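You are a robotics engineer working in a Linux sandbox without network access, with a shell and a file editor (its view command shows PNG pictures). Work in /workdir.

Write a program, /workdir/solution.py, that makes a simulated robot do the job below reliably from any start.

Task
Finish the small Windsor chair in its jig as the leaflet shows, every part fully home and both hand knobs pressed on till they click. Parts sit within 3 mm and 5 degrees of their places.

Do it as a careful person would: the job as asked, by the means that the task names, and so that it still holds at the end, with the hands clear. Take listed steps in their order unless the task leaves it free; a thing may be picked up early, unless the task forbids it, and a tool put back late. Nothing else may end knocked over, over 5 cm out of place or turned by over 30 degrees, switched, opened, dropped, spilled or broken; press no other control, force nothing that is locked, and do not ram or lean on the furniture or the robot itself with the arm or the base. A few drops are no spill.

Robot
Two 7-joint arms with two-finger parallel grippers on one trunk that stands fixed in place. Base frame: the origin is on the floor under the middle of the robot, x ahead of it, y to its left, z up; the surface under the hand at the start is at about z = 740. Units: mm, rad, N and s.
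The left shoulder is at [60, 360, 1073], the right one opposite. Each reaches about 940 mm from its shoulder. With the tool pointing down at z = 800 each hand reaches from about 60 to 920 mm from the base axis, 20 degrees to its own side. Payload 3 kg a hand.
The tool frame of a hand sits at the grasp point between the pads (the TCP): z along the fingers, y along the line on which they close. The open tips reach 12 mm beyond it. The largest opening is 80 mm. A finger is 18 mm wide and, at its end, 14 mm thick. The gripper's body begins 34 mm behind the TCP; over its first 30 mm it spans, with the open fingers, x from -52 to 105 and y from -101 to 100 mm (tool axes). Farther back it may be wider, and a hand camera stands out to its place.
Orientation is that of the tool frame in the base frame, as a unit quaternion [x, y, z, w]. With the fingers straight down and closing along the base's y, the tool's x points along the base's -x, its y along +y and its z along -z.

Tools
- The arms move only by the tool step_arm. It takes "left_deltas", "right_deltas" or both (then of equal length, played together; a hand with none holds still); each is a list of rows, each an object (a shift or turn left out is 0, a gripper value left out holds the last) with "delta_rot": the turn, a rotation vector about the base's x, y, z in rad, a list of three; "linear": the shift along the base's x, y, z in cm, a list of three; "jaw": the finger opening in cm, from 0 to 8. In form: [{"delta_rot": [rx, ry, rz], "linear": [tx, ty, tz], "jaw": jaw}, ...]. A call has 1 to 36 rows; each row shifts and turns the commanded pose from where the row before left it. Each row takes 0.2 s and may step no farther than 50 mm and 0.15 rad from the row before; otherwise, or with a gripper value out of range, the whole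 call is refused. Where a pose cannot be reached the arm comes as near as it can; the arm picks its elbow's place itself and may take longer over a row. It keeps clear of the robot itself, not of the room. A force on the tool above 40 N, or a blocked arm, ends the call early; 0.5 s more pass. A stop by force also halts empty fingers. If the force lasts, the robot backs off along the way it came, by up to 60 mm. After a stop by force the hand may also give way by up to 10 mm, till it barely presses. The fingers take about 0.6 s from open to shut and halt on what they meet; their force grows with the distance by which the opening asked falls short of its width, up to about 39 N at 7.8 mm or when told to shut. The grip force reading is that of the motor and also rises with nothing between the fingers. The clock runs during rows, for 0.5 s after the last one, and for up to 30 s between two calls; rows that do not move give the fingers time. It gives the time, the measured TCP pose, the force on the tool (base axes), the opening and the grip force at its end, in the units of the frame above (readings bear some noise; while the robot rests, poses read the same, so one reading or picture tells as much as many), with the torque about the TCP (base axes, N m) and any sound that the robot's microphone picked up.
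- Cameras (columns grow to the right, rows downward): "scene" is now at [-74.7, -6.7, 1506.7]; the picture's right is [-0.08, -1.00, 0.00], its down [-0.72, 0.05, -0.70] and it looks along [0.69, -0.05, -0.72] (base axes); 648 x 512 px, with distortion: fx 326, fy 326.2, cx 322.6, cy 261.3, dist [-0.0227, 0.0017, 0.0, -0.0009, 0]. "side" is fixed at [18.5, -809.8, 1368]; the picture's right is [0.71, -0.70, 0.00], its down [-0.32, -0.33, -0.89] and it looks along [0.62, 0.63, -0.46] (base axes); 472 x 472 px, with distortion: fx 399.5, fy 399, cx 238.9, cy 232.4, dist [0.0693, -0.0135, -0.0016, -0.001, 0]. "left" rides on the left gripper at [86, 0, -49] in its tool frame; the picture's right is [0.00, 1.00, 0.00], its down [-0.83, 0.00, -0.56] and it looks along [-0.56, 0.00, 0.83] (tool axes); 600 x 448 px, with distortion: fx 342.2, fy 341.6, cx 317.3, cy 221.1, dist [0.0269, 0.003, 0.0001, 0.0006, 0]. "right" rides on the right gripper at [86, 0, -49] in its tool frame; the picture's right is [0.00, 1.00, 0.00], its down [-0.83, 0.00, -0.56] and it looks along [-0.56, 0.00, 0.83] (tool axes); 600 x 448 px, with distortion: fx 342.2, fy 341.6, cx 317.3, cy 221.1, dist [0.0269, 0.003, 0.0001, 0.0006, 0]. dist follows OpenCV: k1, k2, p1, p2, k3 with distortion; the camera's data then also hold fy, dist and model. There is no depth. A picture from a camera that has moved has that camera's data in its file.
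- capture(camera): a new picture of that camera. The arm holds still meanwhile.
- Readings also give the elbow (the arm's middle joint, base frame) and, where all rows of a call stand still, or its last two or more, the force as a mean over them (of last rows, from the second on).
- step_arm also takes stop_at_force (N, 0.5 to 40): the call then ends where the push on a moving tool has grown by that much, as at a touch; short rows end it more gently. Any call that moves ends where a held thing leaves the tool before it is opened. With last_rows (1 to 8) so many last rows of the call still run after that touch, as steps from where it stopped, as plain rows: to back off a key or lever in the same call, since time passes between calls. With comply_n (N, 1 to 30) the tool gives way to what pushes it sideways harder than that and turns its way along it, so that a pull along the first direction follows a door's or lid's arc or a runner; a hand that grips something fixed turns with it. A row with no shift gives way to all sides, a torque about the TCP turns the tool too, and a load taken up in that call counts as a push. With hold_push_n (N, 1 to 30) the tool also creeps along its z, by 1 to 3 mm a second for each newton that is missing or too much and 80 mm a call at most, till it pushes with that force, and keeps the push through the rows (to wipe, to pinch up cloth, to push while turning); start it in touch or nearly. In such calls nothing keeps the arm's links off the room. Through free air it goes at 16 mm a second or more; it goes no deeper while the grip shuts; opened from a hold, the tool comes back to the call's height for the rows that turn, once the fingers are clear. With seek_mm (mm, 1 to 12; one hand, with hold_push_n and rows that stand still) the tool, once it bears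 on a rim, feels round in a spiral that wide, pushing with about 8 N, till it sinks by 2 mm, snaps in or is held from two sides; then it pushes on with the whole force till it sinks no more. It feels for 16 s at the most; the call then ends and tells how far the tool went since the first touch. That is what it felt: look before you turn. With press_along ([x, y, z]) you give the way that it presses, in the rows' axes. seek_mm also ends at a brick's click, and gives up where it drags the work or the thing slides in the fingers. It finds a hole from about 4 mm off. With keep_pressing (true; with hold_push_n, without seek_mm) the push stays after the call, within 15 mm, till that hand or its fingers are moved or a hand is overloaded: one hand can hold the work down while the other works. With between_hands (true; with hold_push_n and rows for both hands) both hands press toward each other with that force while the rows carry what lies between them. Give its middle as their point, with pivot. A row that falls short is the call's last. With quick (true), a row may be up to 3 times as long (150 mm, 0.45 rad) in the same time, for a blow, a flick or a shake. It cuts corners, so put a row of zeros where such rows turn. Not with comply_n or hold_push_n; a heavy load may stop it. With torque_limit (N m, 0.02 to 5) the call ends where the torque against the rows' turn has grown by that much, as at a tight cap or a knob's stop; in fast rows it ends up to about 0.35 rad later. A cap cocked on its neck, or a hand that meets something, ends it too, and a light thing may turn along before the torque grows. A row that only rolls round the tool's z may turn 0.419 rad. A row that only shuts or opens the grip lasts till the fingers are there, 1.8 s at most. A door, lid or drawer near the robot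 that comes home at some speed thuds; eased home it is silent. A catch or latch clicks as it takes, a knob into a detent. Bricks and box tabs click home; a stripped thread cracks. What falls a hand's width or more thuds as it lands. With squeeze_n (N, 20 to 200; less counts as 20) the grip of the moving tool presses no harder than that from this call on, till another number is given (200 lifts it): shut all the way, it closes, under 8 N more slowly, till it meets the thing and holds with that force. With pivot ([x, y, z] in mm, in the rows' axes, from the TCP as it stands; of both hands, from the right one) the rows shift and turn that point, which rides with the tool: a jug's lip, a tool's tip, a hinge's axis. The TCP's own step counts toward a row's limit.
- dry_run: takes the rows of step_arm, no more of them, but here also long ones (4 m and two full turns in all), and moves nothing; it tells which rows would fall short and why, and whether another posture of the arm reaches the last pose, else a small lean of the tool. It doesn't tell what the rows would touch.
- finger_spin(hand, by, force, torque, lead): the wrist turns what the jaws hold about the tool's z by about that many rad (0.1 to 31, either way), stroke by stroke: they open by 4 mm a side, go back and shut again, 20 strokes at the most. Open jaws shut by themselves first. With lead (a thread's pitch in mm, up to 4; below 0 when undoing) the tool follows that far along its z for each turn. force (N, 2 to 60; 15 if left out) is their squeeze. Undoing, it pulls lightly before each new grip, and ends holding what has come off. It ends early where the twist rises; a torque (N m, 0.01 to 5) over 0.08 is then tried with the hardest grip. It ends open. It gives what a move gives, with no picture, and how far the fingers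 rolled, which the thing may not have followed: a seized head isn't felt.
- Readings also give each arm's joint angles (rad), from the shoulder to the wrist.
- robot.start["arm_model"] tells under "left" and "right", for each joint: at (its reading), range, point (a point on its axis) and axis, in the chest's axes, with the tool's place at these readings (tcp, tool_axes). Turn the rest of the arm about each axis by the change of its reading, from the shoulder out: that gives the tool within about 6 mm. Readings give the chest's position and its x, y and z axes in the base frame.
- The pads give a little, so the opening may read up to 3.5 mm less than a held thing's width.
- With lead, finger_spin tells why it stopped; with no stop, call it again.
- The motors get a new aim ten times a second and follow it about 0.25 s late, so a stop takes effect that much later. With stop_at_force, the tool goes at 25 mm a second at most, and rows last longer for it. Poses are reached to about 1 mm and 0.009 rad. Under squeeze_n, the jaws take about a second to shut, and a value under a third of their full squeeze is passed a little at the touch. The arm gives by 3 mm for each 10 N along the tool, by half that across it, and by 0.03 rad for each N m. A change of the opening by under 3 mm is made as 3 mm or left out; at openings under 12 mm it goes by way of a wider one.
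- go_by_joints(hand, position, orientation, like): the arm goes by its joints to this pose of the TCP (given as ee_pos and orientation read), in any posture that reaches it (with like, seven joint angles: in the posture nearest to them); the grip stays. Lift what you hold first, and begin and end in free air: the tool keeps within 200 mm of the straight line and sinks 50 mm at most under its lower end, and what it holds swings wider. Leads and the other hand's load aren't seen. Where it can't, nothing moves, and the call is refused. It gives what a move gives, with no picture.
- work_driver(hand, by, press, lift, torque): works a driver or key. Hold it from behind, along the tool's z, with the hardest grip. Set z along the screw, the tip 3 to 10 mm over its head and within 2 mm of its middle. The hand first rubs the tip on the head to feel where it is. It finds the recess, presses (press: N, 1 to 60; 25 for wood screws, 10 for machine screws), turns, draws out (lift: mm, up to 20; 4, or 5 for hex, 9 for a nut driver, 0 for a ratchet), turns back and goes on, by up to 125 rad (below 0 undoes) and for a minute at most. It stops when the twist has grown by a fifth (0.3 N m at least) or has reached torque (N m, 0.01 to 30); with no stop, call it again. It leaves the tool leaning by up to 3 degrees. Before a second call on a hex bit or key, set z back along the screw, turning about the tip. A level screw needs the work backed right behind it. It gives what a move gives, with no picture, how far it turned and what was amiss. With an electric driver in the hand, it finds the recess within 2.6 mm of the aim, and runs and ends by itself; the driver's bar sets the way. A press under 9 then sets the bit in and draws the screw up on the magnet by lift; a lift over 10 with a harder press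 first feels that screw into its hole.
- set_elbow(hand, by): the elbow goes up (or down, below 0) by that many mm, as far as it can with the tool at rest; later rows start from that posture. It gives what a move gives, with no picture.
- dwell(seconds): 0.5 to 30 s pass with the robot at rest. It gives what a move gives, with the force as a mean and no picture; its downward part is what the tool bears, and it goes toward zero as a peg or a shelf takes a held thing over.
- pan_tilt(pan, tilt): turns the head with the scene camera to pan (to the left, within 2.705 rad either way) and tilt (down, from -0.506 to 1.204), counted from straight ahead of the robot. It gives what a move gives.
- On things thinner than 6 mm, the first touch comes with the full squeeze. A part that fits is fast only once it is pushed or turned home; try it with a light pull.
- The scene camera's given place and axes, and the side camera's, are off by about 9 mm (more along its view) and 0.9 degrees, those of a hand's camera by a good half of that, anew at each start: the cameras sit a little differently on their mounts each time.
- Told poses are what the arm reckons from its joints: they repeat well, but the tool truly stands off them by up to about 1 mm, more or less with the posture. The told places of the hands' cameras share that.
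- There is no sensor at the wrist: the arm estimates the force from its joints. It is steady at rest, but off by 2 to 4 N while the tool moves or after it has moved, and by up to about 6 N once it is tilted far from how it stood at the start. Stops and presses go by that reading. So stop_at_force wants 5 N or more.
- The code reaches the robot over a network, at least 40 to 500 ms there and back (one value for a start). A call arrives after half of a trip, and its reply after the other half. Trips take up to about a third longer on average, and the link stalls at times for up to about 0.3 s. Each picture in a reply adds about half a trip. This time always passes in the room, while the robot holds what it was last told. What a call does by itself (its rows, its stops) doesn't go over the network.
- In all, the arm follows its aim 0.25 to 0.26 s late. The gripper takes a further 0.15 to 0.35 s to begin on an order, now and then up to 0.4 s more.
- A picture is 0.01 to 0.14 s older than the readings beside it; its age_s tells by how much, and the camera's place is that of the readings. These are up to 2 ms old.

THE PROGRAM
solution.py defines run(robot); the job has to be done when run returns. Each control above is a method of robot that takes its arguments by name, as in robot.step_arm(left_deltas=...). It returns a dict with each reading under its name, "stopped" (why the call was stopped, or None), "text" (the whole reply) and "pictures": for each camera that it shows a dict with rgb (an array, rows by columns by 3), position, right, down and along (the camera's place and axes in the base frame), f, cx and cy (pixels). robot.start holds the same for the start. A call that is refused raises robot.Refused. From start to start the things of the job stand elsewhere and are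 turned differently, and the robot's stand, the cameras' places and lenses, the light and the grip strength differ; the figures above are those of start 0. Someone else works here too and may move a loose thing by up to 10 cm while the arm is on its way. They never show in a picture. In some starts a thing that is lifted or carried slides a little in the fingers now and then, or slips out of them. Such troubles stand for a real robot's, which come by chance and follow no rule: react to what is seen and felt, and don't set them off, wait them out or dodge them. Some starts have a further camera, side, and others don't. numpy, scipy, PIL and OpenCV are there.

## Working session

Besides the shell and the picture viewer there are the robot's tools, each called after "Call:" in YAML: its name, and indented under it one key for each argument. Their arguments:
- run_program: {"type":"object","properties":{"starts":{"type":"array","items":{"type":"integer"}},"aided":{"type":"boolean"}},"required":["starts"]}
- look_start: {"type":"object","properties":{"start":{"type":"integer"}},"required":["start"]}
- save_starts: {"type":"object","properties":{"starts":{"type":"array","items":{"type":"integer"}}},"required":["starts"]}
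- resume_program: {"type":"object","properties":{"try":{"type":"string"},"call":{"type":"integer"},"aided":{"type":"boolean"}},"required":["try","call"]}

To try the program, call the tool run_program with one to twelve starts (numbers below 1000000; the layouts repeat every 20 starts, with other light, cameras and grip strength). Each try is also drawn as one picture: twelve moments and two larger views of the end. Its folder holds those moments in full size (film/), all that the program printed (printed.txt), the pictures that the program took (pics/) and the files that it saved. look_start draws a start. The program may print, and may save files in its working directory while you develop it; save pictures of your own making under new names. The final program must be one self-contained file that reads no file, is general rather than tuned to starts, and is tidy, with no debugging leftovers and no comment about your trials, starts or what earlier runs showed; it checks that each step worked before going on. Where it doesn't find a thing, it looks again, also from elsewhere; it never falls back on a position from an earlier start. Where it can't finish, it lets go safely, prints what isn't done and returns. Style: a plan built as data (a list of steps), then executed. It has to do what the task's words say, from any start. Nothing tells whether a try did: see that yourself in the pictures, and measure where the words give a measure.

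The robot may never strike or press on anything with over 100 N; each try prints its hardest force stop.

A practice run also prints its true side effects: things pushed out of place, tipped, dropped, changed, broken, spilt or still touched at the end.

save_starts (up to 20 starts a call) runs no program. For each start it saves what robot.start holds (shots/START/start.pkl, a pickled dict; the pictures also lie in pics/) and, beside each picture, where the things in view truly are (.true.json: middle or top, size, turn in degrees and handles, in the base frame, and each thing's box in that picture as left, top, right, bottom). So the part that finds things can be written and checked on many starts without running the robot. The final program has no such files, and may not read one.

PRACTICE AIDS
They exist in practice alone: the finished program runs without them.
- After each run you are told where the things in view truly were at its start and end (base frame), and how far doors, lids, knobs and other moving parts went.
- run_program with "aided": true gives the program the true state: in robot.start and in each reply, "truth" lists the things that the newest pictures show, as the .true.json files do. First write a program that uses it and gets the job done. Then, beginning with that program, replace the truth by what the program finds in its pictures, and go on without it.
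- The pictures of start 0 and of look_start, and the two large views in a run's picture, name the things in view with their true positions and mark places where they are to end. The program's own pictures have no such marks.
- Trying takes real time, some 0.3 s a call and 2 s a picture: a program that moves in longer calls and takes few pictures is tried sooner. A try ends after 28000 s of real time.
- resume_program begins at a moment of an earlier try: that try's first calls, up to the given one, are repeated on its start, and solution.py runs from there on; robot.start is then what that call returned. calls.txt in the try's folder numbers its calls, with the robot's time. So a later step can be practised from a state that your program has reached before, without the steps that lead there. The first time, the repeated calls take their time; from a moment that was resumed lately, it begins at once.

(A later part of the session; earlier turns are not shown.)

```bash
cd /workdir && cat src/g_shop.py
```

```text
# ---------------------------------------------------------------- the workshop

BENCH_HEIGHT = 740.0
BENCH_AREA = (-260, 300, -640, 480)
FLOORS = [(BENCH, BENCH_AREA), (BENCH + 10, (-100, 130, -125, 125)), (0, (-85, 120, -110, 110))]
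ALL_ROUND, HALF_ROUND, OTHER_HALF = range(0, 360, 3), range(-90, 90, 3), range(90, 270, 3)
PROPPED = (30, 30, 8, 0.06, 0.06, 0.3)

# Views as (azimuth from the shoulder's bearing, elevation, distance, aside), mirrored for the right hand.
SEAT_VIEWS = [(40, 56, 230, 0), (40, 56, 260, 100), (40, 56, 260, -100), (60, 45, 220, 0), (10, 30, 230, 0),
              (10, 85, 210, 0), (-30, 70, 200, 0), (-40, 35, 230, 0), (-85, 55, 220, 0)]
# Views as (x, y, azimuth, elevation, distance), likewise; each further list is for what the one before didn't show.
BENCH_VIEWS = [[(-110, 60, -20, 75, 400), (40, 260, 0, 75, 460), (0, 260, -70, 65, 440), (-60, 400, 0, 75, 440)],
               [(120, 120, -80, 70, 420), (-150, 250, 20, 80, 380), (-60, 100, -40, 45, 480), (100, 380, -20, 60, 440)]]


def round_about(point, reach):
    return point[0] - reach, point[0] + reach, point[1] - reach, point[1] + reach


def holes_show(crest, views):
    """Whether the crest rail lies with its holes up."""
    spots = crest(BOW_CENTRE + BOW_RADIUS * heading(np.arange(-40.0, 41, 10)) + 30 * Z)
    light = np.mean([view.sample(view.rgb, view.project(spots)[None])[0].sum(1) for view in views], 0)
    note("holes", light[::2] / np.median(light[1::2]))  #D
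    return np.median(light[::2]) < 0.85 * np.median(light[1::2])


class Workshop:
    """Both hands and all that is known of the bench."""

    def __init__(self, robot):
        self.robot = robot
        readings = dict(robot.start)
        self.hands = [Hand(robot, side, readings) for side in ("left", "right")]
        self.things = [Thing(SEAT, Pose()), Thing(JIG, Pose())]
        self.top = self.worker = None

    def other(self, hand):
        return self.hands[hand is self.hands[0]]

    def loose(self, kind):
        return [thing for thing in self.things if thing.kind is kind and not thing.home]

    def standing(self, *without):
        held = [hand.load.thing for hand in self.hands if hand.load]
        return [(t.shape, t.pose) for t in self.things if not (t.lost or t in without or t in held)]

    def room(self, hand, also=()):
        other = self.other(hand)
        carried = [(other.load.thing.shape, other.pose * other.load.pose)] if other.load else []
        return Room(hand, self.standing() + [(other.shape, other.pose)] + other.posture.balls + carried + list(also))

    # ------------------------------------------------------------ getting about

    def travel(self, hand, goal, jaw=None, insist=True):
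        """Takes a hand to the goal on a clear way; if it insists, the other one is sent aside where there is none."""
        if hand.winding > 1.3 and not hand.load:
            self.park(hand)
        opening = max(hand.opening, jaw or 0)
        way = self.room(hand).route(goal, opening)
        if way is None and insist:
            self.park(self.other(hand))
            way = self.room(hand).route(goal, opening)
        try:
            if way is None:
                raise Blocked(f"there is no clear way for the {hand.side} hand")
            hand.follow(way, jaw)
        except Blocked as e:  #R         except Blocked:
            note("  barred", hand.side, e, goal.p)  #D
            hand.barred.append(goal)
            raise

    def park(self, hand):
        goal = hand.base * hand.rest
        if not hand.pose.near(goal, 10):
            way = self.room(hand).route(goal, hand.opening)
            if way is None:
                note("  no way to park", hand.side)  #D
                way = [hand.pose.shifted(max(0, 300 - hand.pose.p[2]) * Z), goal]
            hand.follow(way)
        if hand.winding > 0.6:
            hand.unwind()

    def make_way(self, hand):
        """Sends the other hand aside if it was the one at work till now."""
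        if self.worker is self.other(hand):
            self.park(self.worker)
        self.worker = hand

    def visit(self, hand, wish, sight, also=(), insist=True):
        """Takes a hand to a vantage, or to the next best if it can't get there."""
        for tries_left in range(4, -1, -1):
            pose = self.room(hand, also).vantage(*wish, sight)
            try:
                return hand.pose.near(pose, 5) or self.travel(hand, pose, 80, insist)
            except Blocked:
                if not tries_left:
                    raise

    def look(self, hand):
        """A picture from where the hand is, without what the other hand hides."""
        other = self.other(hand)
        return keep(hand.look().behind([(other.shape, other.pose)], 4), hand)  #R         return hand.look().behind([(other.shape, other.pose)], 4)

    def look_at(self, hand, targets, azimuth, elevation, distance, aside=0.0, without=()):
        sight = Room(hand, [t for t in self.standing(*without) if t[0] is not UNEXPLORED] + [(DISCS, Pose(BENCH * Z))])
        self.visit(hand, (targets, azimuth, elevation, distance, aside), sight)
        return self.look(hand)

    def look_round(self, hand, wishes):
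        views = [self.look_at(hand, (x, y * hand.sign, BENCH), azimuth * hand.sign, *rest, without=self.things)
                 for x, y, azimuth, *rest in wishes]
        self.park(hand)
        return views

    def bare(self, views, *without, ahead=0.0):
        """The views without what the known things hide, but for the given ones."""
        return [view.behind([t for t in self.standing(*without) if t[0] is not UNEXPLORED], ahead=ahead) for view in views]

    # ------------------------------------------------------------ finding things

    def find_seat(self):
        """Places the seat roughly from the head's camera, then finely from each hand's."""
        for hand in self.hands:
            hand.go(hand.rest)
        height = BENCH_HEIGHT - BENCH
        for pan in (None, 0.0, 0.35, -0.35):
            if pan is not None:
                self.hands[0].call("pan_tilt", pan=pan, tilt=0.75)
            view = View(self.hands[0].call("capture", camera="scene")["pictures"]["scene"])
            score, seat = search(SEAT.stencil(2, height) + DISCS.stencil(2, height), [view],
                                 (300, 850, -400, 400), range(-30, 31, 3))[0]
            note("seat", score, ps(seat))  #D
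            if score > 0.45:
                break
        else:
            raise Trouble("the seat isn't to be seen")
        for hand in self.hands:
            hand.base = seat.shifted(height * Z).inverse()
        self.things.append(Thing(UNEXPLORED, Pose()))

    def calibrate(self, hand):
        ahead = bearing(-hand.shoulder)
        views = [self.look_at(hand, (0, 0, 0), ahead + azimuth * hand.sign, *rest) for azimuth, *rest in SEAT_VIEWS]
        hand.mount, hand.base = calibrate(views)
        note("calibrated", ps(hand.base.inverse()), hand.mount.to(Pose()))  #D

    def seek(self, shape, views, stencil, yaws, rest=Pose(BENCH * Z), freedom=FLAT, area=BENCH_AREA):
        """Places where a shape may lie, as (how well it matches, pose), the likeliest first."""
        found = []
        for score, guess in search(stencil, views, area, yaws, count=5):
            pose, share = fit(shape, guess * rest, views, freedom)
            found.append((0.5 * (share + score), pose))
        found.sort(key=lambda f: -f[0])
        note("seek", [(round(s, 2), np.round(p.p).astype(int).tolist(), round(p.yaw)) for s, p in found[:3]])  #D
        return found

    def seek_part(self, kind, views, area=BENCH_AREA):
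        """Places where a part may stand upright on the bench."""
        height, freedom = (BENCH + 8, PROPPED) if kind is RAIL else (BENCH, FLAT)
        return self.seek(kind.shape, views, kind.shape.stencil(3, height), [0] if kind is KNOB else ALL_ROUND,
                         Pose(height * Z), freedom, area)

    def seek_fallen(self, kind, views, area):
        """Places where a fallen part may have come to rest: on the bench, the jig's foot or the seat."""
        found, shape = [], kind.shape
        for (floor, bounds), yaws in product(FLOORS, (HALF_ROUND, OTHER_HALF)):
            within = np.clip(area, np.repeat(bounds[::2], 2), np.repeat(bounds[1::2], 2))
            if min(np.diff(within)[::2]) < 10:
                continue
            if kind.stands:
                found += self.seek(shape, views, shape.stencil(3, floor), yaws, Pose(floor * Z), PROPPED, within)
            if kind.side:
                found += self.seek(shape, views, shape.side_stencil(floor), yaws, shape.lying.shifted(floor * Z), PROPPED, within)
        return sorted(found, key=lambda f: -f[0])

    def seek_holder(self, shape, contents, views):
        """The likeliest place of a rack or block, judged by how well its parts show there too."""
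        def filled(pose):
            return np.mean([fit(kind.shape, pose * spot, views, FLAT, 3)[1] for kind, spot in contents[::2]])

        places = [(match, pose * level(0, 0, 0, spin)) for (match, pose), spin
                  in product(self.seek(shape, views, shape.stencil(2, BENCH), HALF_ROUND)[:3], (0, 180))]
        return max(((0.4 * match + 0.6 * filled(pose), pose) for match, pose in places), key=lambda f: f[0])

    def take_stock(self, views):
        """Notes the large things that the views show, each hiding its place from the next."""
        for kind in (RAIL, CREST):
            match, pose = self.seek_part(kind, self.bare(views, ahead=30))[0]
            note(kind.name, match)  #D
            if match < 0.6:
                raise Trouble(f"the {kind.name} isn't to be seen")
            self.things.append(Thing(kind.shape, pose, kind))
        for shape, contents in ((BLOCK, IN_BLOCK), (RACK, IN_RACK)):
            match, pose = self.seek_holder(shape, contents, self.bare(views, ahead=30))
            note(contents[0][0].name, match, ps(pose))  #D
            if match < 0.45:
                raise Trouble(f"the {contents[0][0].name}s aren't to be seen")
            holder = Thing(shape, pose)
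            self.things += [holder] + [Thing(kind.shape, pose * spot, kind, holder) for kind, spot in contents]
        foot = [(np.array([[0, 210, BENCH], [0, -210, BENCH]]), WHITE)]
        score, pose = search(foot, self.bare(views, ahead=30), (130, 400, -500, 400), range(-45, 46, 2))[0]
        note("leaflet", score, ps(pose))  #D
        if score > 0.6:
            self.things.append(Thing(LEAFLET, pose.shifted(BENCH * Z)))
        for shape, lowest, yaws in ((OTHER_KIT, 1, HALF_ROUND), (REST, 2, ALL_ROUND)):
            plinth = Shape(shape.solids[:lowest], WALNUT)
            match, pose = self.seek(plinth, self.bare(views, ahead=30), plinth.stencil(2, BENCH), yaws)[0]
            if match > 0.3:
                self.things.append(Thing(shape, pose))
        for match, pose in self.seek_part(KNOB, self.bare(views, ahead=30)):
            if match > 0.6 and all(np.linalg.norm(pose.p - knob.pose.p) > 15 for knob in self.loose(KNOB)):
                self.things.append(Thing(KNOB.shape, level(*pose.p), KNOB))
        if len(self.loose(KNOB)) < 2:
            raise Trouble("the hand knobs aren't both to be seen")
        self.top = Delaunay(np.concatenate([pose(shape.points)[::5, :2] for shape, pose in self.standing()]))

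    def survey(self):
        """Looks over the bench from both hands, and notes the parts and all else that stands there."""
        self.find_seat()
        known, views = self.things[:2], []
        for attempt, wishes in enumerate(BENCH_VIEWS):
            for hand in self.hands:
                if attempt == 0:
                    self.calibrate(hand)
                views += self.look_round(hand, wishes)
            self.things = list(known)
            try:
                return self.take_stock(views)
            except Trouble as missing:
                self.things, trouble = known + [Thing(UNEXPLORED, Pose())], missing
        raise trouble

    def close_views(self, hand, things):
        """Pictures of things that stand together, from close by and from two sides."""
        points = np.concatenate([thing.points for thing in things])
        middle, size = (points.min(0) + points.max(0)) / 2, np.ptp(points, axis=0).max()
        ahead = bearing(middle - hand.shoulder)
        targets = middle + 0.3 * size * np.array([X, -X, Y, -Y])
        return [self.look_at(hand, targets, ahead + aside * hand.sign, 55, 150 + 0.55 * size, without=things)
                for aside in (35, -35)]

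    def inspect(self, hand, things):
        """Measures things that stand together."""
        views = self.close_views(hand, things)
        for thing in things:
            clear, freedom = self.bare(views, thing), PROPPED if thing.kind is RAIL or thing.fallen else FLAT
            pose, share = max((fit(thing.shape, thing.pose, clear, freedom, reach) for reach in (5, 11)), key=lambda f: f[1])
            note("inspect", thing.kind.name, share, ps(pose), pose.p - thing.pose.p, [v.tag for v in views])  #D
            if share > 0.5:
                thing.pose, thing.measured = pose, True
                thing.upturned = thing.kind is CREST and thing.fallen and holes_show(pose, clear)

    def nearest_hand(self, thing):
        """The hand on a thing's side, with the other one sent aside."""
        hand = self.worker = self.hands[int(thing.points[:, 1].mean() < 0)]
        self.park(self.other(hand))
        return hand

    def lookouts(self, thing):
        """Yields ever more views, with the area that they cover: first round a thing's last place, then the whole bench."""
        hand, spot = self.nearest_hand(thing), np.r_[thing.points[:, :2].mean(0), BENCH]
        views = [self.look_at(hand, spot, bearing(spot - hand.shoulder) + aside, 70, 400) for aside in (35, -35)]
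        yield views, round_about(thing.pose.p, 180)
        for wishes in BENCH_VIEWS:
            self.park(self.worker)
            for hand in self.hands:
                views += self.look_round(hand, wishes)
            yield views, BENCH_AREA

    def find_holder(self, thing, views, _):
        holder, group = thing.holder, [t for t in self.things if t.holder is thing.holder]
        contents = [(t.kind, holder.pose.inverse() * t.pose) for t in group]
        match, pose = self.seek_holder(holder.shape, contents, self.bare(views, holder, *group, ahead=30))
        if match > 0.45:
            holder.pose = pose
            for t, (_, spot) in zip(group, contents):
                t.pose, t.measured = pose * spot, False
        return match > 0.45

    def find_moved(self, thing, views, area):
        match, thing.pose = self.seek_part(thing.kind, self.bare(views), area)[0]
        return match > 0.6

    def find_fallen(self, thing, views, area):
        """Goes to the likeliest places in turn, till the part shows there from close by."""
        tried = []
        for match, thing.pose in self.seek_fallen(thing.kind, self.bare(views), area):
            middle = thing.points.mean(0)
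            if match < 0.5 or len(tried) == 3 or any(np.linalg.norm(middle - other) < 40 for other in tried):
                continue
            tried.append(middle)
            note("FALLEN?", match, ps(thing.pose), [v.tag for v in views])  #D
            close = self.bare(self.close_views(self.nearest_hand(thing), [thing]))
            reach = 25 + np.linalg.norm(middle - thing.pose.p)
            match, thing.pose = self.seek_fallen(thing.kind, close, round_about(middle, reach))[0]
            note("FALLEN close", match, ps(thing.pose), [v.tag for v in close])  #D
            if match > 0.62:
                return True
        return False

    def refind(self, thing):
        """Finds a part that isn't where it was, or the holder in which it stands."""
        find = self.find_holder if thing.holder else self.find_fallen if thing.fallen else self.find_moved
        if not any(find(thing, *lookout) for lookout in self.lookouts(thing)):
            raise Hopeless(f"the {thing.kind.name} isn't to be seen anywhere")
        thing.lost = False

    def free_spots(self, thing):
        """Poses in which a part may be laid on the bench, each with a cost: per turn, the best on each side of the chair."""
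        others = cKDTree(np.concatenate([pose(shape.points)[:, :2] for shape, pose in self.standing(thing)]))
        places = np.array(list(product(range(-260, 200, 20), range(-460, 461, 20))), float)
        spots = []
        for yaw in range(0, 360, 30):
            rest = level(0, 0, BENCH, yaw) * (thing.shape.lying if thing.pose.lean > 45 else Pose())
            middle = rest(thing.shape.points)[:, :2].mean(0)
            outlines = places[:, None] + (rest(thing.shape.points[::17])[:, :2] - middle)
            gaps = others.query(outlines, distance_upper_bound=60)[0].min(1).clip(0, 60)
            costs = np.linalg.norm(places - thing.points[:, :2].mean(0), axis=1) / 400 + (60 - gaps) / 30
            costs[(gaps < 15) | (self.top.find_simplex(outlines) < 0).any(1)] = np.inf
            for side in (places[:, 1] < 0, places[:, 1] >= 0):
                best = np.where(side, costs, np.inf).argmin()
                spots.append((costs[best], rest.shifted(np.r_[places[best] - middle, 0])))
        return spots
```

```bash
cd /workdir && cat src/d_arm.py src/e_cal.py
```

```text
# ---------------------------------------------------------------- hands

CAMERA = Pose((86, 0, -49), np.array([[0, 1, 0], [-0.8264, 0, -0.5631], [-0.5631, 0, 0.8264]]).T)
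BODY = np.array([[(-21, 21), (-102, 102), (-66, -34)], [(-32, 32), (-104, 104), (-112, -66)],
                 [(-53, -20), (-17, 17), (-82, -42)], [(76, 109), (-15, 15), (-82, -47)],
                 [(20, 80), (-8, 8), (-97, -62)], [(-45, 45), (-26, 26), (-295, -105)],
                 [(-36, 36), (-36, 36), (-295, -105)], [(-26, 26), (-45, 45), (-295, -105)],
                 [(-28, 28), (0, 92), (-148, -108)]], float)
UPPER_ARM, FOREARM, WRIST_OFFSET, HAND_LENGTH, ELBOW_KINK = 326.6, 392.8, 88.0, 207.0, 0.2116
# Balls round the forearm, as (back from the wrist, toward its flat side, radius).
FOREARM_BALLS = np.array([(0, 0, 60), (0, 75, 56), (95, 75, 50), (180, 45, 56), (265, 10, 64), (370, 0, 85)], float)


@cache
def ball(radius):
    return Shape([lathe(list(radius * heading(np.arange(-60.0, 61, 30))[:, 1::-1]), sides=10)], spacing=25)


def hand_boxes(opening):
    """The hand as blocks in its tool frame: two finger tips, two finger roots, then the body."""
    w = opening / 2
    return np.concatenate([[[(-9, 9), (w, w + 14), (-12, 12)], [(-9, 9), (-w - 14, -w), (-12, 12)],
                            [(-10, 10), (w + 6, w + 26), (-34, -12)], [(-10, 10), (-w - 26, -w - 6), (-34, -12)]], BODY])


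@cache
def hand_shape(opening):
    return Shape([box(*b) for b in hand_boxes(opening)], spacing=14)


def aimed(target, azimuth, elevation, distance, aside=0.0, ahead=0.0):
    """The tool pose from which the hand's camera looks down at a target."""
    R = hand_axes(azimuth, 55.7 - elevation)
    eye = np.asarray(target, float) - R @ CAMERA.R @ (aside, ahead, distance)
    return Pose(eye - R @ CAMERA.p, R)


MOVED = "isn't where it was"


class Hopeless(Exception):
    """The job can't be finished."""


class Trouble(Exception):
    """Something didn't go as planned; it is worth another try."""


class Blocked(Trouble):
    """A hand can't get to where it should."""


class Lost(Trouble):
    """A part isn't where it was thought to be."""

    def __init__(self, thing, how=MOVED):
        super().__init__(f"the {thing.kind.name} {how}")
        thing.lost, thing.measured = True, False


class Fallen(Lost):
    """A part is lost and may lie any way up."""

    def __init__(self, thing, how):
        super().__init__(thing, how)
        thing.fallen, thing.holder = True, None


@dataclass
class Load:
    """What a hand holds: the thing, its pose in the tool's frame and its width between the fingers."""
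    thing: object
    pose: Pose
    width: float


@dataclass
class Posture:
    """How an arm stands: its wrist and elbow, the direction of its forearm and that of the forearm's flat side."""
    wrist: np.ndarray
    elbow: np.ndarray
    forearm: np.ndarray
    flat: np.ndarray

    @property
    def centres(self):
        return self.wrist + FOREARM_BALLS[:, :2] @ np.array([-self.forearm, self.flat])

    @property
    def balls(self):
        return [(ball(radius), Pose(centre)) for centre, radius in zip(self.centres, FOREARM_BALLS[:, 2])]


class Hand:
    """One arm with its gripper and camera. All poses are in the seat's frame, in which the robot stands at base."""

    def __init__(self, robot, side, readings):
        self.robot, self.side, self.readings = robot, side, readings
        self.sign = 1 if side == "left" else -1
        self.base, self.mount = Pose(), Pose()
        self.rest = Pose((450, 450 * self.sign, 1150), hand_axes(0))
        self.load = None
        self.barred = []
        self.clicked = False

    def reading(self, name):
        return np.array(self.readings[f"{self.side}_{name}"], float)

    @property
    def pose(self):
        return self.base * Pose(self.reading("ee_pos"), Rotation.from_quat(self.reading("orientation")).as_matrix())

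    @property
    def opening(self):
        return float(self.reading("opening"))

    @property
    def force(self):
        return self.base.R @ self.reading("contact_force")

    @property
    def shoulder(self):
        return self.base((60, 360 * self.sign, 1073))

    @property
    def shape(self):
        return hand_shape(round(self.opening))

    def azimuth(self, pose):
        """The hand's heading, counted so that the wrist's end stops don't lie between any two of them."""
        middle = bearing(pose.p - self.shoulder) - 45 * self.sign
        return middle + wrap(bearing(pose.R[:, 1]) - 90 - middle)

    @property
    def posture(self):
        """How the arm stands now, from its joint readings."""
        model = self.readings["arm_model"][self.side]
        link, points, axes = self.base * Pose(self.readings["chest position"]), [], []
        for point, axis, angle in zip(model["point"], model["axis"], self.reading("joint angles") - model["at"]):
            points.append(link(point))
            axes.append(link.R @ axis)
            R = turn(angle * np.array(axis))
            link = link * Pose(point - R @ point, R)
        return Posture(points[5], points[3], -self.sign * axes[4], -self.sign * axes[5])

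    def posture_at(self, pose):
        """How the arm would stand in this pose with its elbow up."""
        z, shoulder = pose.R[:, 2], self.shoulder
        flange = pose.p - HAND_LENGTH * z
        out = unit((flange - shoulder) * (1, 1, 0))
        across = unit(out - z * (out @ z))
        for _ in range(4):
            line = flange - WRIST_OFFSET * across - shoulder
            length = min(max(np.linalg.norm(line), 150), UPPER_ARM + FOREARM - 0.5)
            ahead = line / np.linalg.norm(line)
            down = unit(ahead * ahead[2] - Z)
            bend = np.arccos((length ** 2 + FOREARM ** 2 - UPPER_ARM ** 2) / (2 * length * FOREARM))
            forearm = np.cos(bend + ELBOW_KINK) * ahead + np.sin(bend + ELBOW_KINK) * down
            across = unit(forearm - z * (forearm @ z) + 0.3 * across)
        wrist = flange - WRIST_OFFSET * across
        elbow = wrist - FOREARM * (np.cos(bend) * ahead + np.sin(bend) * down)
        return Posture(wrist, elbow, forearm, self.sign * np.cross(z, across))

    def strain(self, pose):
        """How near the arm is to its limits in this pose: 0 is at ease, over 1 out of reach."""
        posture = self.posture_at(pose)
        line = posture.wrist - self.shoulder
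        length, twist = np.linalg.norm(line), self.sign * (self.azimuth(pose) - bearing(pose.p - self.shoulder))
        raised = np.cross(pose.R[:, 2], posture.forearm) @ unit((-line[1], line[0], 0))
        return max(0, (length - 650) / 55, (350 - length) / 80, (twist - 75) / 32, (-165 - twist) / 32,
                   (raised + 0.1) / 0.6, (330 - self.base.local(pose.p)[0]) / 110)

    def is_barred(self, pose):
        """Whether the hand has lately failed to get to a pose much like this one."""
        return any(pose.near(other, 80) for other in self.barred)

    def between(self, here, there, pace=45.0):
        """Evenly spaced poses that lead from here to there."""
        a, b = self.azimuth(here), self.azimuth(there)
        first = about(Z, -a) @ here.R
        rest = Rotation.from_matrix(about(Z, -b) @ there.R @ first.T).as_rotvec()
        angle = np.hypot(np.radians(b - a), np.linalg.norm(rest)) + min(np.radians(abs(b - a)), abs(rest[2]))
        n = int(max(np.linalg.norm(there.p - here.p) / pace, angle / (0.003 * min(pace, 45)))) + 1
        return [Pose(here.p + s * (there.p - here.p), about(Z, a + s * (b - a)) @ turn(s * rest) @ first)
                for s in np.arange(1, n + 1) / n]

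    def through(self, poses, pace=45.0):
        path = [self.pose]
        for there in poses:
            if not path[-1].near(there, 0.05):
                path += self.between(path[-1], there, pace)
        return path

    def row(self, step):
        return {"linear": list(step[:3] @ self.base.R / 10), "delta_rot": list(step[3:] @ self.base.R)}

    def call(self, control, **arguments):
        try:
            reply = getattr(self.robot, control)(**arguments)
        except self.robot.Refused as refusal:
            raise Trouble(f"the robot refused {control}: {refusal}") from refusal
        self.readings.update(reply)
        self.clicked |= any(sound in str(reply.get("heard")) for sound in ("snap", "click"))
        counted(self, control, reply)  #D
        return reply

    def play(self, rows, **options):
        for first in range(0, len(rows), 36):
            reply = self.call("step_arm", **{f"{self.side}_deltas": rows[first:first + 36]}, **options)
            if self.load and self.opening < 0.4 * self.load.width:
                thing = self.load.thing
                thing.pose, self.load = self.pose * self.load.pose, None
                raise Fallen(thing, "slipped out of the fingers")
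            if reply["stopped"]:
                break
        return reply

    def reaches(self, *poses):
        """Asks the robot whether the hand can go through these poses."""
        path = self.through(poses)
        path = path[:-1:len(path) // 35 + 1] + path[-1:]
        rows = [self.row(a.to(b)) for a, b in zip(path, path[1:])]
        if not rows:
            return True
        reply = self.call("dry_run", **{f"{self.side}_deltas": rows})
        short(self, path, reply)  #D
        return "fall short" not in reply["text"]

    def go(self, *poses, pace=45.0, jaw=None):
        """Moves through the poses at pace mm a row and makes sure that the hand has arrived."""
        path = self.through(poses, pace)
        if len(path) == 1 and jaw is None:
            return
        rows = [self.row(a.to(b)) for a, b in zip(path, path[1:])] + [self.row(np.zeros(6))]
        if jaw is not None:
            rows[0]["jaw"] = jaw / 10
        reply = self.play(rows)
        off = self.pose.to(path[-1])
        if reply["stopped"] or np.linalg.norm(off[:3]) > 8 or np.linalg.norm(off[3:]) > 0.08:
            raise Blocked(f"the {self.side} hand didn't arrive: {reply['stopped'] or 'out of reach'}")

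    def follow(self, way, jaw=None):
        """Goes along a way, putting the elbow right before and after its last stretch."""
        pace = 35 if self.load else 45
        self.go(*way[:-1], pace=pace, jaw=jaw)
        self.raise_elbow()
        if not way[-1].near(way[-2], 0.05):
            self.go(way[-1], pace=pace)
            self.raise_elbow()

    def raise_elbow(self):
        """Brings the elbow back up if it has swung aside."""
        for _ in range(2):
            posture = self.posture
            aside = (posture.elbow - self.shoulder) @ unit(np.cross(Z, posture.wrist - self.shoulder))
            if abs(aside) > 45:
                self.call("set_elbow", hand=self.side, by=300)
                note("  elbow", self.side, aside, self.reading("joint angles"), self.posture.wrist - self.posture_at(self.pose).wrist)  #D

    @property
    def winding(self):
        """How far the first and third joints have turned against each other."""
        return abs(self.reading("joint angles")[2])

    def unwind(self):
        """Turns the upper arm straight again; this needs free air round the hand."""
        like = self.reading("joint angles")
        like[0], like[2] = like[0] + like[2], 0
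        self.call("go_by_joints", hand=self.side, position=list(self.reading("ee_pos")),
                  orientation=list(self.reading("orientation")), like=list(like))
        note("  unwound", self.side, like, self.reading("joint angles"))  #D

    def shift(self, by, pace=45.0, **options):
        """Shifts the hand without turning it."""
        n = int(np.linalg.norm(by) / pace) + 1
        return self.play([self.row(np.r_[by, 0, 0, 0] / n)] * n, **options)

    def settle(self, target, point=(0, 0, 0), within=0.35):
        """Shifts the hand till a point that rides with it is at the target."""
        for _ in range(3):
            off = target - self.pose(point)
            if np.linalg.norm(off * (1, 1, 0.4)) < within:
                break
            self.shift(off)

    def grip(self, opening, **options):
        return self.play([{"jaw": opening / 10}], **options)

    def release(self, opening):
        """Opens the fingers and draws them back."""
        self.load = None
        self.grip(opening)
        self.shift(-60 * self.pose.R[:, 2], 15)

    def look(self):
        view = View(self.call("capture", camera=self.side)["pictures"][self.side], self.base, self.mount)
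        view.hand = self.pose
        return view.behind([(Shape(self.shape.solids[:4]), self.pose)], 5)


def calibrate(views):
    """From several pictures of the four leg ends: how the camera sits on its mount, and where the robot stands."""
    scale = np.array([5, 5, 10, 0.01, 0.01, 0.01, 20, 20, 20, 0.001, 0.001, 0.1])
    found = []
    for view in views:
        _, guess = search(DISCS.stencil(2, 0), [view], (-45, 45, -45, 45), np.arange(-10, 11, 2), 1.5)[0]
        seat, _ = fit(DISCS, guess, [view], (10, 10, 15, 0.02, 0.02, 0.05), 8)
        seat, share = fit(DISCS, seat, [view], FREE, 3)
        if share > 0.6:
            found.append((view, view.project(seat(LEG_ENDS))))
    if len(found) < 5:
        raise Trouble("the leg ends on the seat can't be made out")
    guess = found[0][0].told * found[0][0].pose.inverse()

    def solution(q):
        return Pose().nudged(q[:6] * scale[:6]), guess.nudged(q[6:] * scale[6:])

    def errors(q):
        mount, seat = solution(q)
        return np.concatenate([(v.project(seat(LEG_ENDS), v.told * mount) - seen).ravel() / 0.5
                               for v, seen in found] + [q])
    solved = least_squares(errors, np.zeros(12), loss="soft_l1")
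    if np.median(np.abs(solved.fun)) > 1.5:
        raise Trouble("the pictures of the seat don't agree")
    mount, seat = solution(solved.x)
    return mount, seat.inverse()
```

```bash
cd /workdir && cat src/f_plan.py src/b_kit.py
```

```text
# ---------------------------------------------------------------- planning

ROOMY = 25.0
AWKWARD = 5.0


@dataclass(eq=False)
class Thing:
    """Something on the bench. Parts have a kind, and a holder while they belong in the rack or the block."""
    shape: Shape
    pose: Pose
    kind: Kind = None
    holder: object = None
    home: bool = False
    measured: bool = False
    lost: bool = False
    fallen: bool = False
    upturned: bool = False

    @property
    def points(self):
        return self.pose(self.shape.points)


@dataclass
class Grasp:
    """How a hand takes a thing and sets it in: the thing's pose at both ends, as turned for this hold."""
    hand: Hand
    thing: Thing
    hold: Hold
    start: Pose
    goal: Pose
    final: bool


def ranked(options, extra):
    """Yields (cost, item) pairs from the best on, with extra(item) added to each cost; infinite ones are left out."""
    heap = [(cost, k, False, item) for k, (cost, item) in enumerate(options) if cost < np.inf]
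    heapq.heapify(heap)
    while heap:
        cost, k, complete, item = heapq.heappop(heap)
        if complete:
            yield cost, item
        elif (cost := cost + extra(item)) < np.inf:
            heapq.heappush(heap, (cost, k, True, item))


def cheapest(options, extra):
    return next(ranked(options, extra), (np.inf, None))


def effort(hand, poses):
    strain = max(hand.strain(pose) for pose in poses)
    return 3 * strain ** 2 if strain < 1 and not any(map(hand.is_barred, poses)) else np.inf


def crowding(gap):
    return (max(0, 20 - gap) / 8) ** 2 if gap > 5 else np.inf


class Room:
    """The space round a hand, given by points on all that it must keep clear of."""

    def __init__(self, hand, things):
        self.hand = hand
        self.points = np.concatenate([pose(shape.points) for shape, pose in things])
        self.tree = cKDTree(self.points)

    def gap(self, pose, opening):
        """How far the hand and forearm stay from everything; the fingers need less room, and next to none below."""
        boxes = hand_boxes(opening)
        middles, halves = boxes.mean(2), np.diff(boxes)[..., 0] / 2
        middles[:4] += 4 * pose.R[2]
        lowest = pose(middles)[:, 2] - halves @ np.abs(pose.R[2])
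        q = pose.local(self.points[self.points[:, 2] > lowest.min() - 2 * ROOMY]).astype(np.float32)
        q = q[(np.abs(q - (28, 0, -140)) < (81 + ROOMY, 104 + ROOMY, 155 + ROOMY)).all(1)]
        outside = np.maximum(np.abs(q[:, None] - middles) - halves, 0)
        gaps = np.minimum(np.sqrt((outside ** 2).sum(2).min(0, initial=1e4)), lowest - BENCH)
        arm = self.tree.query(self.hand.posture_at(pose).centres, distance_upper_bound=130)[0] - FOREARM_BALLS[:, 2]
        return min(2.5 * gaps[:4].min(), gaps[4:].min(), arm.min() - 10)

    def loaded_gap(self, pose, opening):
        gap, load = self.gap(pose, opening), self.hand.load
        if load:
            points = (pose * load.pose)(load.thing.shape.points[::3])
            gap = min(gap, self.tree.query(points, distance_upper_bound=2 * ROOMY)[0].min(), points[:, 2].min() - BENCH)
        return gap

    def blocked(self, eye, targets):
        """The share of the lines of sight that pass close by something."""
        lines = [target + unit(eye - target) * np.arange(25, np.linalg.norm(eye - target), 5)[:, None] for target in targets]
        return np.mean([self.tree.query(line, distance_upper_bound=9)[0].min() < 9 for line in lines])

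    def route(self, goal, opening):
        """A short way to the goal that keeps its distance: up, across (perhaps round the front) and down."""
        hand, here = self.hand, self.hand.pose
        ends = [(end.p, 0.8 * self.loaded_gap(end, opening) - 1) for end in (here, goal)]
        strain = max(1.0, hand.strain(here) + 0.1)

        def fault(way):
            worst = 0
            for pose in hand.through(way, 20)[1:]:
                wanted = min([ROOMY] + [gap + 0.25 * np.linalg.norm((pose.p - end)[:2]) for end, gap in ends])
                gap = self.loaded_gap(pose, opening)
                if gap < min(0.5 * wanted, wanted - 4):
                    return np.inf
                worst = max(worst, 150 * (wanted - gap), 2000 * (hand.strain(pose) - strain))
            return worst

        options = []
        for height in np.arange(min(here.p[2], goal.p[2]), 430, 30):
            first, last = (end.shifted(max(0, height - end.p[2]) * Z) for end in (here, goal))
            across = hand.between(first, last)
            for detour in (0 * X, -80 * X, 80 * hand.sign * Y - 80 * X, 160 * hand.sign * Y - 80 * X):
                way = [first, across[(len(across) - 1) // 2].shifted(detour), last, goal]
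                options.append((np.linalg.norm(np.diff([here.p] + [w.p for w in way], axis=0), axis=1).sum(), way))
        return next((way for _, way in islice(ranked(options, fault), 5) if hand.reaches(*way)), None)

    def vantage(self, targets, azimuth, elevation, distance, aside, sight):
        """A pose from which the hand sees the targets past all that is in sight, as near to the wish as can be."""
        targets = np.reshape(targets, (-1, 3))
        options = [((a / 35) ** 2 + ((e - elevation) / 15) ** 2 + 6 * (d - 1), (azimuth + a, e, d * distance))
                   for a in range(-170, 180, 10) for e in elevation + np.arange(-50, 51, 10) if 12 < e < 92
                   for d in (1, 1.15, 1.3, 1.6, 2)]

        def trouble(option):
            pose = aimed(targets.mean(0), *option, aside)
            cost = effort(self.hand, [pose])
            if cost == np.inf or self.gap(pose, 80) < ROOMY:
                return np.inf
            return cost + 5 * sight.blocked(pose(CAMERA.p), targets)

        option = cheapest(options, trouble)[1]
        if option is None:
            raise Blocked(f"the {self.hand.side} hand finds no place to look from")
        return aimed(targets.mean(0), *option, aside)


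def rise(kind, pose, hold):
    """How far a hand must go up from its hold till the fingers are well over the part."""
    return max(40, pose(kind.shape.points)[:, 2].max() - (pose * hold.tool).p[2] + 35)


def best_spin(room, kind, pose, hold, stroke):
    """The cost and the pose of a part, turned so that the hand has most room to come down on it with this hold."""
    hand, heights = room.hand, np.arange(0, stroke + rise(kind, pose, hold) + 1, 20)

    def crowded(spun):
        worst = 0
        for height in heights:
            if worst < np.inf:
                worst = max(worst, crowding(room.gap((spun * hold.tool).shifted(height * Z), hold.width + 12)))
        return worst

    options = []
    for spun in (pose * level(0, 0, 0, spin) for spin in kind.spins):
        tool = spun * hold.tool
        if abs(tool.R[2, 1]) < 0.15 and tool.R[2, 2] < -0.4:
            twist = wrap(hand.azimuth(tool) - bearing(tool.p - hand.shoulder))
            options.append((effort(hand, [tool, tool.shifted(heights[-1] * Z)]) + (twist / 120) ** 2, spun))
    return cheapest(options, crowded)


class Planner:
    """Chooses among hands, parts and holds; rooms holds a room for each (hand, part) that may be used."""

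    def __init__(self, rooms):
        self.rooms, self.known = rooms, {}

    def end(self, hand, thing, hold, pose, stroke=0):
        if (hand, hold, pose) not in self.known:
            self.known[hand, hold, pose] = best_spin(self.rooms[hand, thing], thing.kind, pose, hold, stroke)
        return self.known[hand, hold, pose]

    def move(self, goal, final, start=None):
        """The cost and the best grasp for taking a part to the goal, from where it is or from start."""
        grasps = {}

        def both_ends(option):
            hand, thing, hold = option
            placing, placed = self.end(hand, thing, hold, goal, thing.kind.stroke * final)
            if placed is None:
                return np.inf
            taking, taken = self.end(hand, thing, hold, start or thing.pose)
            grasps[option] = Grasp(hand, thing, hold, taken, placed, final)
            return placing + taking

        options = [(hold.cost * (1 if final else 0.5) + np.linalg.norm(thing.pose.p - goal.p) / 1000
                    + 0.5 * (hand.sign * thing.pose.p[1] < 0), (hand, thing, hold))
                   for hand, thing in self.rooms for hold in thing.kind.holds]
        cost, option = cheapest(options, both_ends)
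        return cost, grasps.get(option)

    def relay(self, spots, home):
        """The cost and the best grasp for moving a part to one of the spots, from where it is then taken home."""
        def both_moves(spot):
            onward = self.move(home, True, spot)[0]
            return onward if onward == np.inf else max(AWKWARD, onward + self.move(spot, False)[0])

        cost, spot = cheapest(spots, both_moves)
        return cost, spot and self.move(spot, False)[1]


# ---------------------------------------------------------------- the kit
# The seat's frame lies in its top, midway between the legs; x points to the back of the chair.

BOW_CENTRE, BOW_RADIUS = np.array([16.0, 0, 0]), 88.0
BENCH = -135.0
LEG_ENDS = np.array([[42, -36, 0], [42, 36, 0], [-42, -52, 0], [-42, 52, 0]], float)
FEET = np.array([[97, -76, -125], [97, 76, -125], [-72, -95, -125], [-72, 95, -125]], float)
LONG_HOLES = BOW_CENTRE + BOW_RADIUS * heading(np.array([-40.0, -20, 0, 20, 40]))
SHORT_HOLES = BOW_CENTRE + BOW_RADIUS * heading(np.array([-63.0, 63, -86, 86]))
POST_HOLES = np.array([[-20, -88, 0], [-20, 88, 0]], float)

PALE, CHERRY, WALNUT, LEG_END, WHITE = (1.3, 0, -1), (1.5, -0.5, -1), (1, -0.7, -0.6), (0.3, -1, 0), (1, 1, 1)


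@dataclass(eq=False)
class Shape:
    """Solids in the thing's own frame, and the mix of red, green and blue that is stronger on it than around it."""
    solids: list
    tint: tuple = PALE
    spacing: float = 6.0

    @cached_property
    def points(self):
        return np.concatenate([s.cloud(self.spacing) for s in self.solids])

    @cached_property
    def plain(self):
        """The same shape, to be seen against any background."""
        return Shape(self.solids, None, self.spacing)

    def stencil(self, ring, height):
        """One level outline of each solid, for a thing that stands at this height."""
        return [(s.rings[ring] + height * Z, self.tint) for s in self.solids]

    @cached_property
    def lying(self):
        """The pose in which a slender thing rests on its side."""
        poses = [Pose(R=about(Y, tilt)) for tilt in np.arange(85, 95, 0.25)]
        poses = [pose.shifted(-pose(self.points)[:, 2].min() * Z) for pose in poses]
        return min(poses, key=lambda pose: pose(self.points)[:, 2].mean())

    def side_stencil(self, height):
        """The outline of such a thing when it lies at this height."""
        rings = self.solids[0].rings
        flank = rings[np.arange(len(rings)), rings[..., 1].argmax(1)]
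        outline = self.lying(np.vstack([flank * (1, -1, 1), flank[::-1]]))
        return [(outline * (1, 1, 0) + (height + outline[:, 2].mean()) * Z, self.tint)]


def seat_outline():
    half = list(BOW_CENTRE + 105 * heading(np.arange(0.0, 81, 10)))
    half += [(-53, 111, 0), (-69, 106, 0), (-79, 91, 0), (-84, 45, 0)]
    half = np.array(half, float)
    return np.vstack([half, half[:0:-1] * (1, -1, 1)])


SEAT = Shape([Solid([seat_outline() * s + h * Z for h, s in [(-24, 0), (-24, 1), (0, 1), (0, 0)]])])
DISCS = Shape([lathe([(-0.01, 9.5), (0, 9.5)], at, 48) for at in LEG_ENDS], LEG_END)
JIG = Shape([box((-97, 125), (-122, 122), (BENCH, BENCH + 10))]
            + [rod(foot, end + 0.2 * (foot - end), 12) for foot, end in zip(FEET, LEG_ENDS)], spacing=10)
RACK = Shape([box((-75, 75), (-109, 109), (0, 18))], WALNUT, 9)
BLOCK = Shape([box((-17.5, 17.5), (-85, 85), (0, 16))])
REST = Shape([box((-6, 6), (-105, 105), (0, 5)), box((6, 134), (-6, 6), (0, 5)), box((84, 134), (-6, 6), (5, 11.5))]
             + [box((-6, 6), y, (5, 11.5)) for y in ((-105, -68), (68, 105))], WALNUT)
LEAFLET = Shape([Solid([box((x, 150), (-225, 225), (h, h)).rings[k]
                        for k, x, h in [(0, 0, 0), (1, 0, 0), (2, 90, 275), (3, 90, 275)]])], WHITE, 16)
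OTHER_KIT = Shape([box((-80, 80), (-62, 62), (0, 20)), box((-62, 62), (-42, 42), (20, 190))], WALNUT, 12)
UNEXPLORED = Shape([box((-200, 190), (-500, 450), (50, 60)), box((190, 300), (-500, 300), (125, 135))], spacing=20)


@dataclass(eq=False)
class Hold:
    """A way to grip a part: the tool's pose in the part's frame, the width there, and how much worse it is than the best."""
    tool: Pose
    width: float
    cost: float

    def fits(self, opening):
        return self.width - 4 < opening < self.width + 2


def holds(point, width, tilts, azimuths=(0,), cost=0.0):
    return [Hold(Pose(point, hand_axes(a, t)), width, cost + (t / 45) ** 2) for a in azimuths for t in tilts]


def bow_holds(angle, height, width, tilts, cost):
    point = BOW_CENTRE + BOW_RADIUS * heading(float(angle)) + height * Z
    return holds(point, width, tilts, (angle - 90, angle + 90), cost)


def side_holds(lying, along, width):
    """Holds on a part that lies on its side, with the finger tips just down to the bench."""
    found = []
    for azimuth, tilt, cost in [(0, -45, 3), (0, -35, 3.5), (0, 0, 1), (180, 0, 1)]:
        axes = hand_axes(azimuth, tilt)
        tool = Pose((lying(along * Z)[0], 0, np.abs(axes[2]) @ (9, 0, 12) + 0.3), axes)
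        found.append(Hold(lying.inverse() * tool, width, cost))
    return found


@dataclass(eq=False)
class Kind:
    """A kind of part and how to handle it."""
    name: str
    shape: Shape
    holds: list
    spins: tuple            # turns about its z that leave it the same
    stroke: int             # how far it travels from first meeting the chair till it is home
    push: float             # the force that takes it there
    hover: float = 26.0     # how high over the chair it is lined up
    stands: bool = False    # whether it can rest upright on the bench
    side: float = None      # where along its z it is gripped, if it can rest on its side

    def __post_init__(self):
        if self.side:
            self.holds += side_holds(self.shape.lying, self.side, self.holds[0].width)

    @property
    def entered(self):
        """A part that stands less proud than this is surely in its hole."""
        return self.stroke - 6


ROUND, LEANS, BOTH_WAYS = tuple(range(0, 360, 10)), (-15, 0, 10, 20, 30, 40, 50, 60), (-30, -15, 0, 15, 30)
SPINDLE_BODY = [(0, 3.1), (1.2, 3.95), (18, 3.95), (38, 6.1), (52, 5.9), (74, 5.2), (74, 3.55)]
POST_BODY = [(0, 4), (1.2, 4.9), (20, 4.9), (20, 6), (22.5, 7.9), (26.5, 6.4), (33, 9), (42.5, 9.1), (59, 6),
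             (66, 8.7), (74, 8.7), (74, 4.4), (92, 4.4), (95, 2.6)]

WEDGE = Kind("wedge", Shape([slab([(0, 0.9, 7), (29, 2.5, 7)])], (-1, -0.5, 0)),
             holds(29 * Z, 14, (0,)) + holds(30 * Z, 14, (-20, -10, 10, 20), cost=0.3) + holds(31 * Z, 14, (-30, 30), cost=0.6),
             (0, 180), 12, 15, hover=14, side=26)
LONG = Kind("long spindle", Shape([lathe(SPINDLE_BODY + [(172, 3.55), (178, 1.2)])]),
            holds(158 * Z, 7.2, LEANS), ROUND, 18, 15, side=158)
SHORT = Kind("short spindle", Shape([lathe(SPINDLE_BODY + [(80, 3.5), (85.5, 1.2)])]),
             holds(62 * Z, 12, LEANS), ROUND, 18, 15, side=62)
POST = Kind("arm post", Shape([lathe(POST_BODY)], CHERRY), holds(68 * Z, 17.2, LEANS), ROUND, 18, 15, side=71)
RAIL = Kind("arm rail", Shape([bow(90, 46, [(0, 9.5), (1, 10.5), (11, 10.5), (12, 9.5)])]),
            [hold for height, cost in [(7, 0), (11, 0.3), (14.5, 0.8)] for side in (-1, 1)
             for hold in holds((0, 88 * side, height), 21, BOTH_WAYS, (0, 180), cost + 0.2)
             + bow_holds(75 * side, height, 21, BOTH_WAYS, cost)]
            + [hold for height in (7, 13.5) for angle in either_way(25, 50)
               for hold in bow_holds(angle, height, 21, (0,), 0.5 + abs(angle) / 100)], (0,), 103, 15, stands=True)
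KNOB = Kind("hand knob", Shape([lathe([(0, 9.1), (2, 10.5), (10.8, 10.5), (12.5, 9.55), (15, 8), (16.9, 4)])], WALNUT),
            holds(14 * Z, 21, (0,)) + holds(15.5 * Z, 21, (-15, 15), cost=1) + holds(17 * Z, 21, (30,), cost=3),
            ROUND, 9, 18, hover=16, stands=True, side=16.5)
CREST = Kind("crest rail", Shape([bow(53.8, 0, [(0, 8), (1, 9), (28.5, 9), (30, 7.5)])]),
             [hold for angle in either_way(12, 24, 36)
              for hold in bow_holds(angle, 18, 18, BOTH_WAYS, (angle / 15) ** 2)], (0,), 15, 18, stands=True)

IN_RACK = ([(LONG, level(55, y, 6)) for y in (-90, -45, 0, 45, 90)]
           + [(SHORT, level(0, y, 6)) for y in (-67.5, -22.5, 22.5, 67.5)]
           + [(POST, level(-55, y, 6)) for y in (-45, 45)])
IN_BLOCK = [(WEDGE, level(0, y, 5)) for y in (-60, -20, 20, 60)]
```

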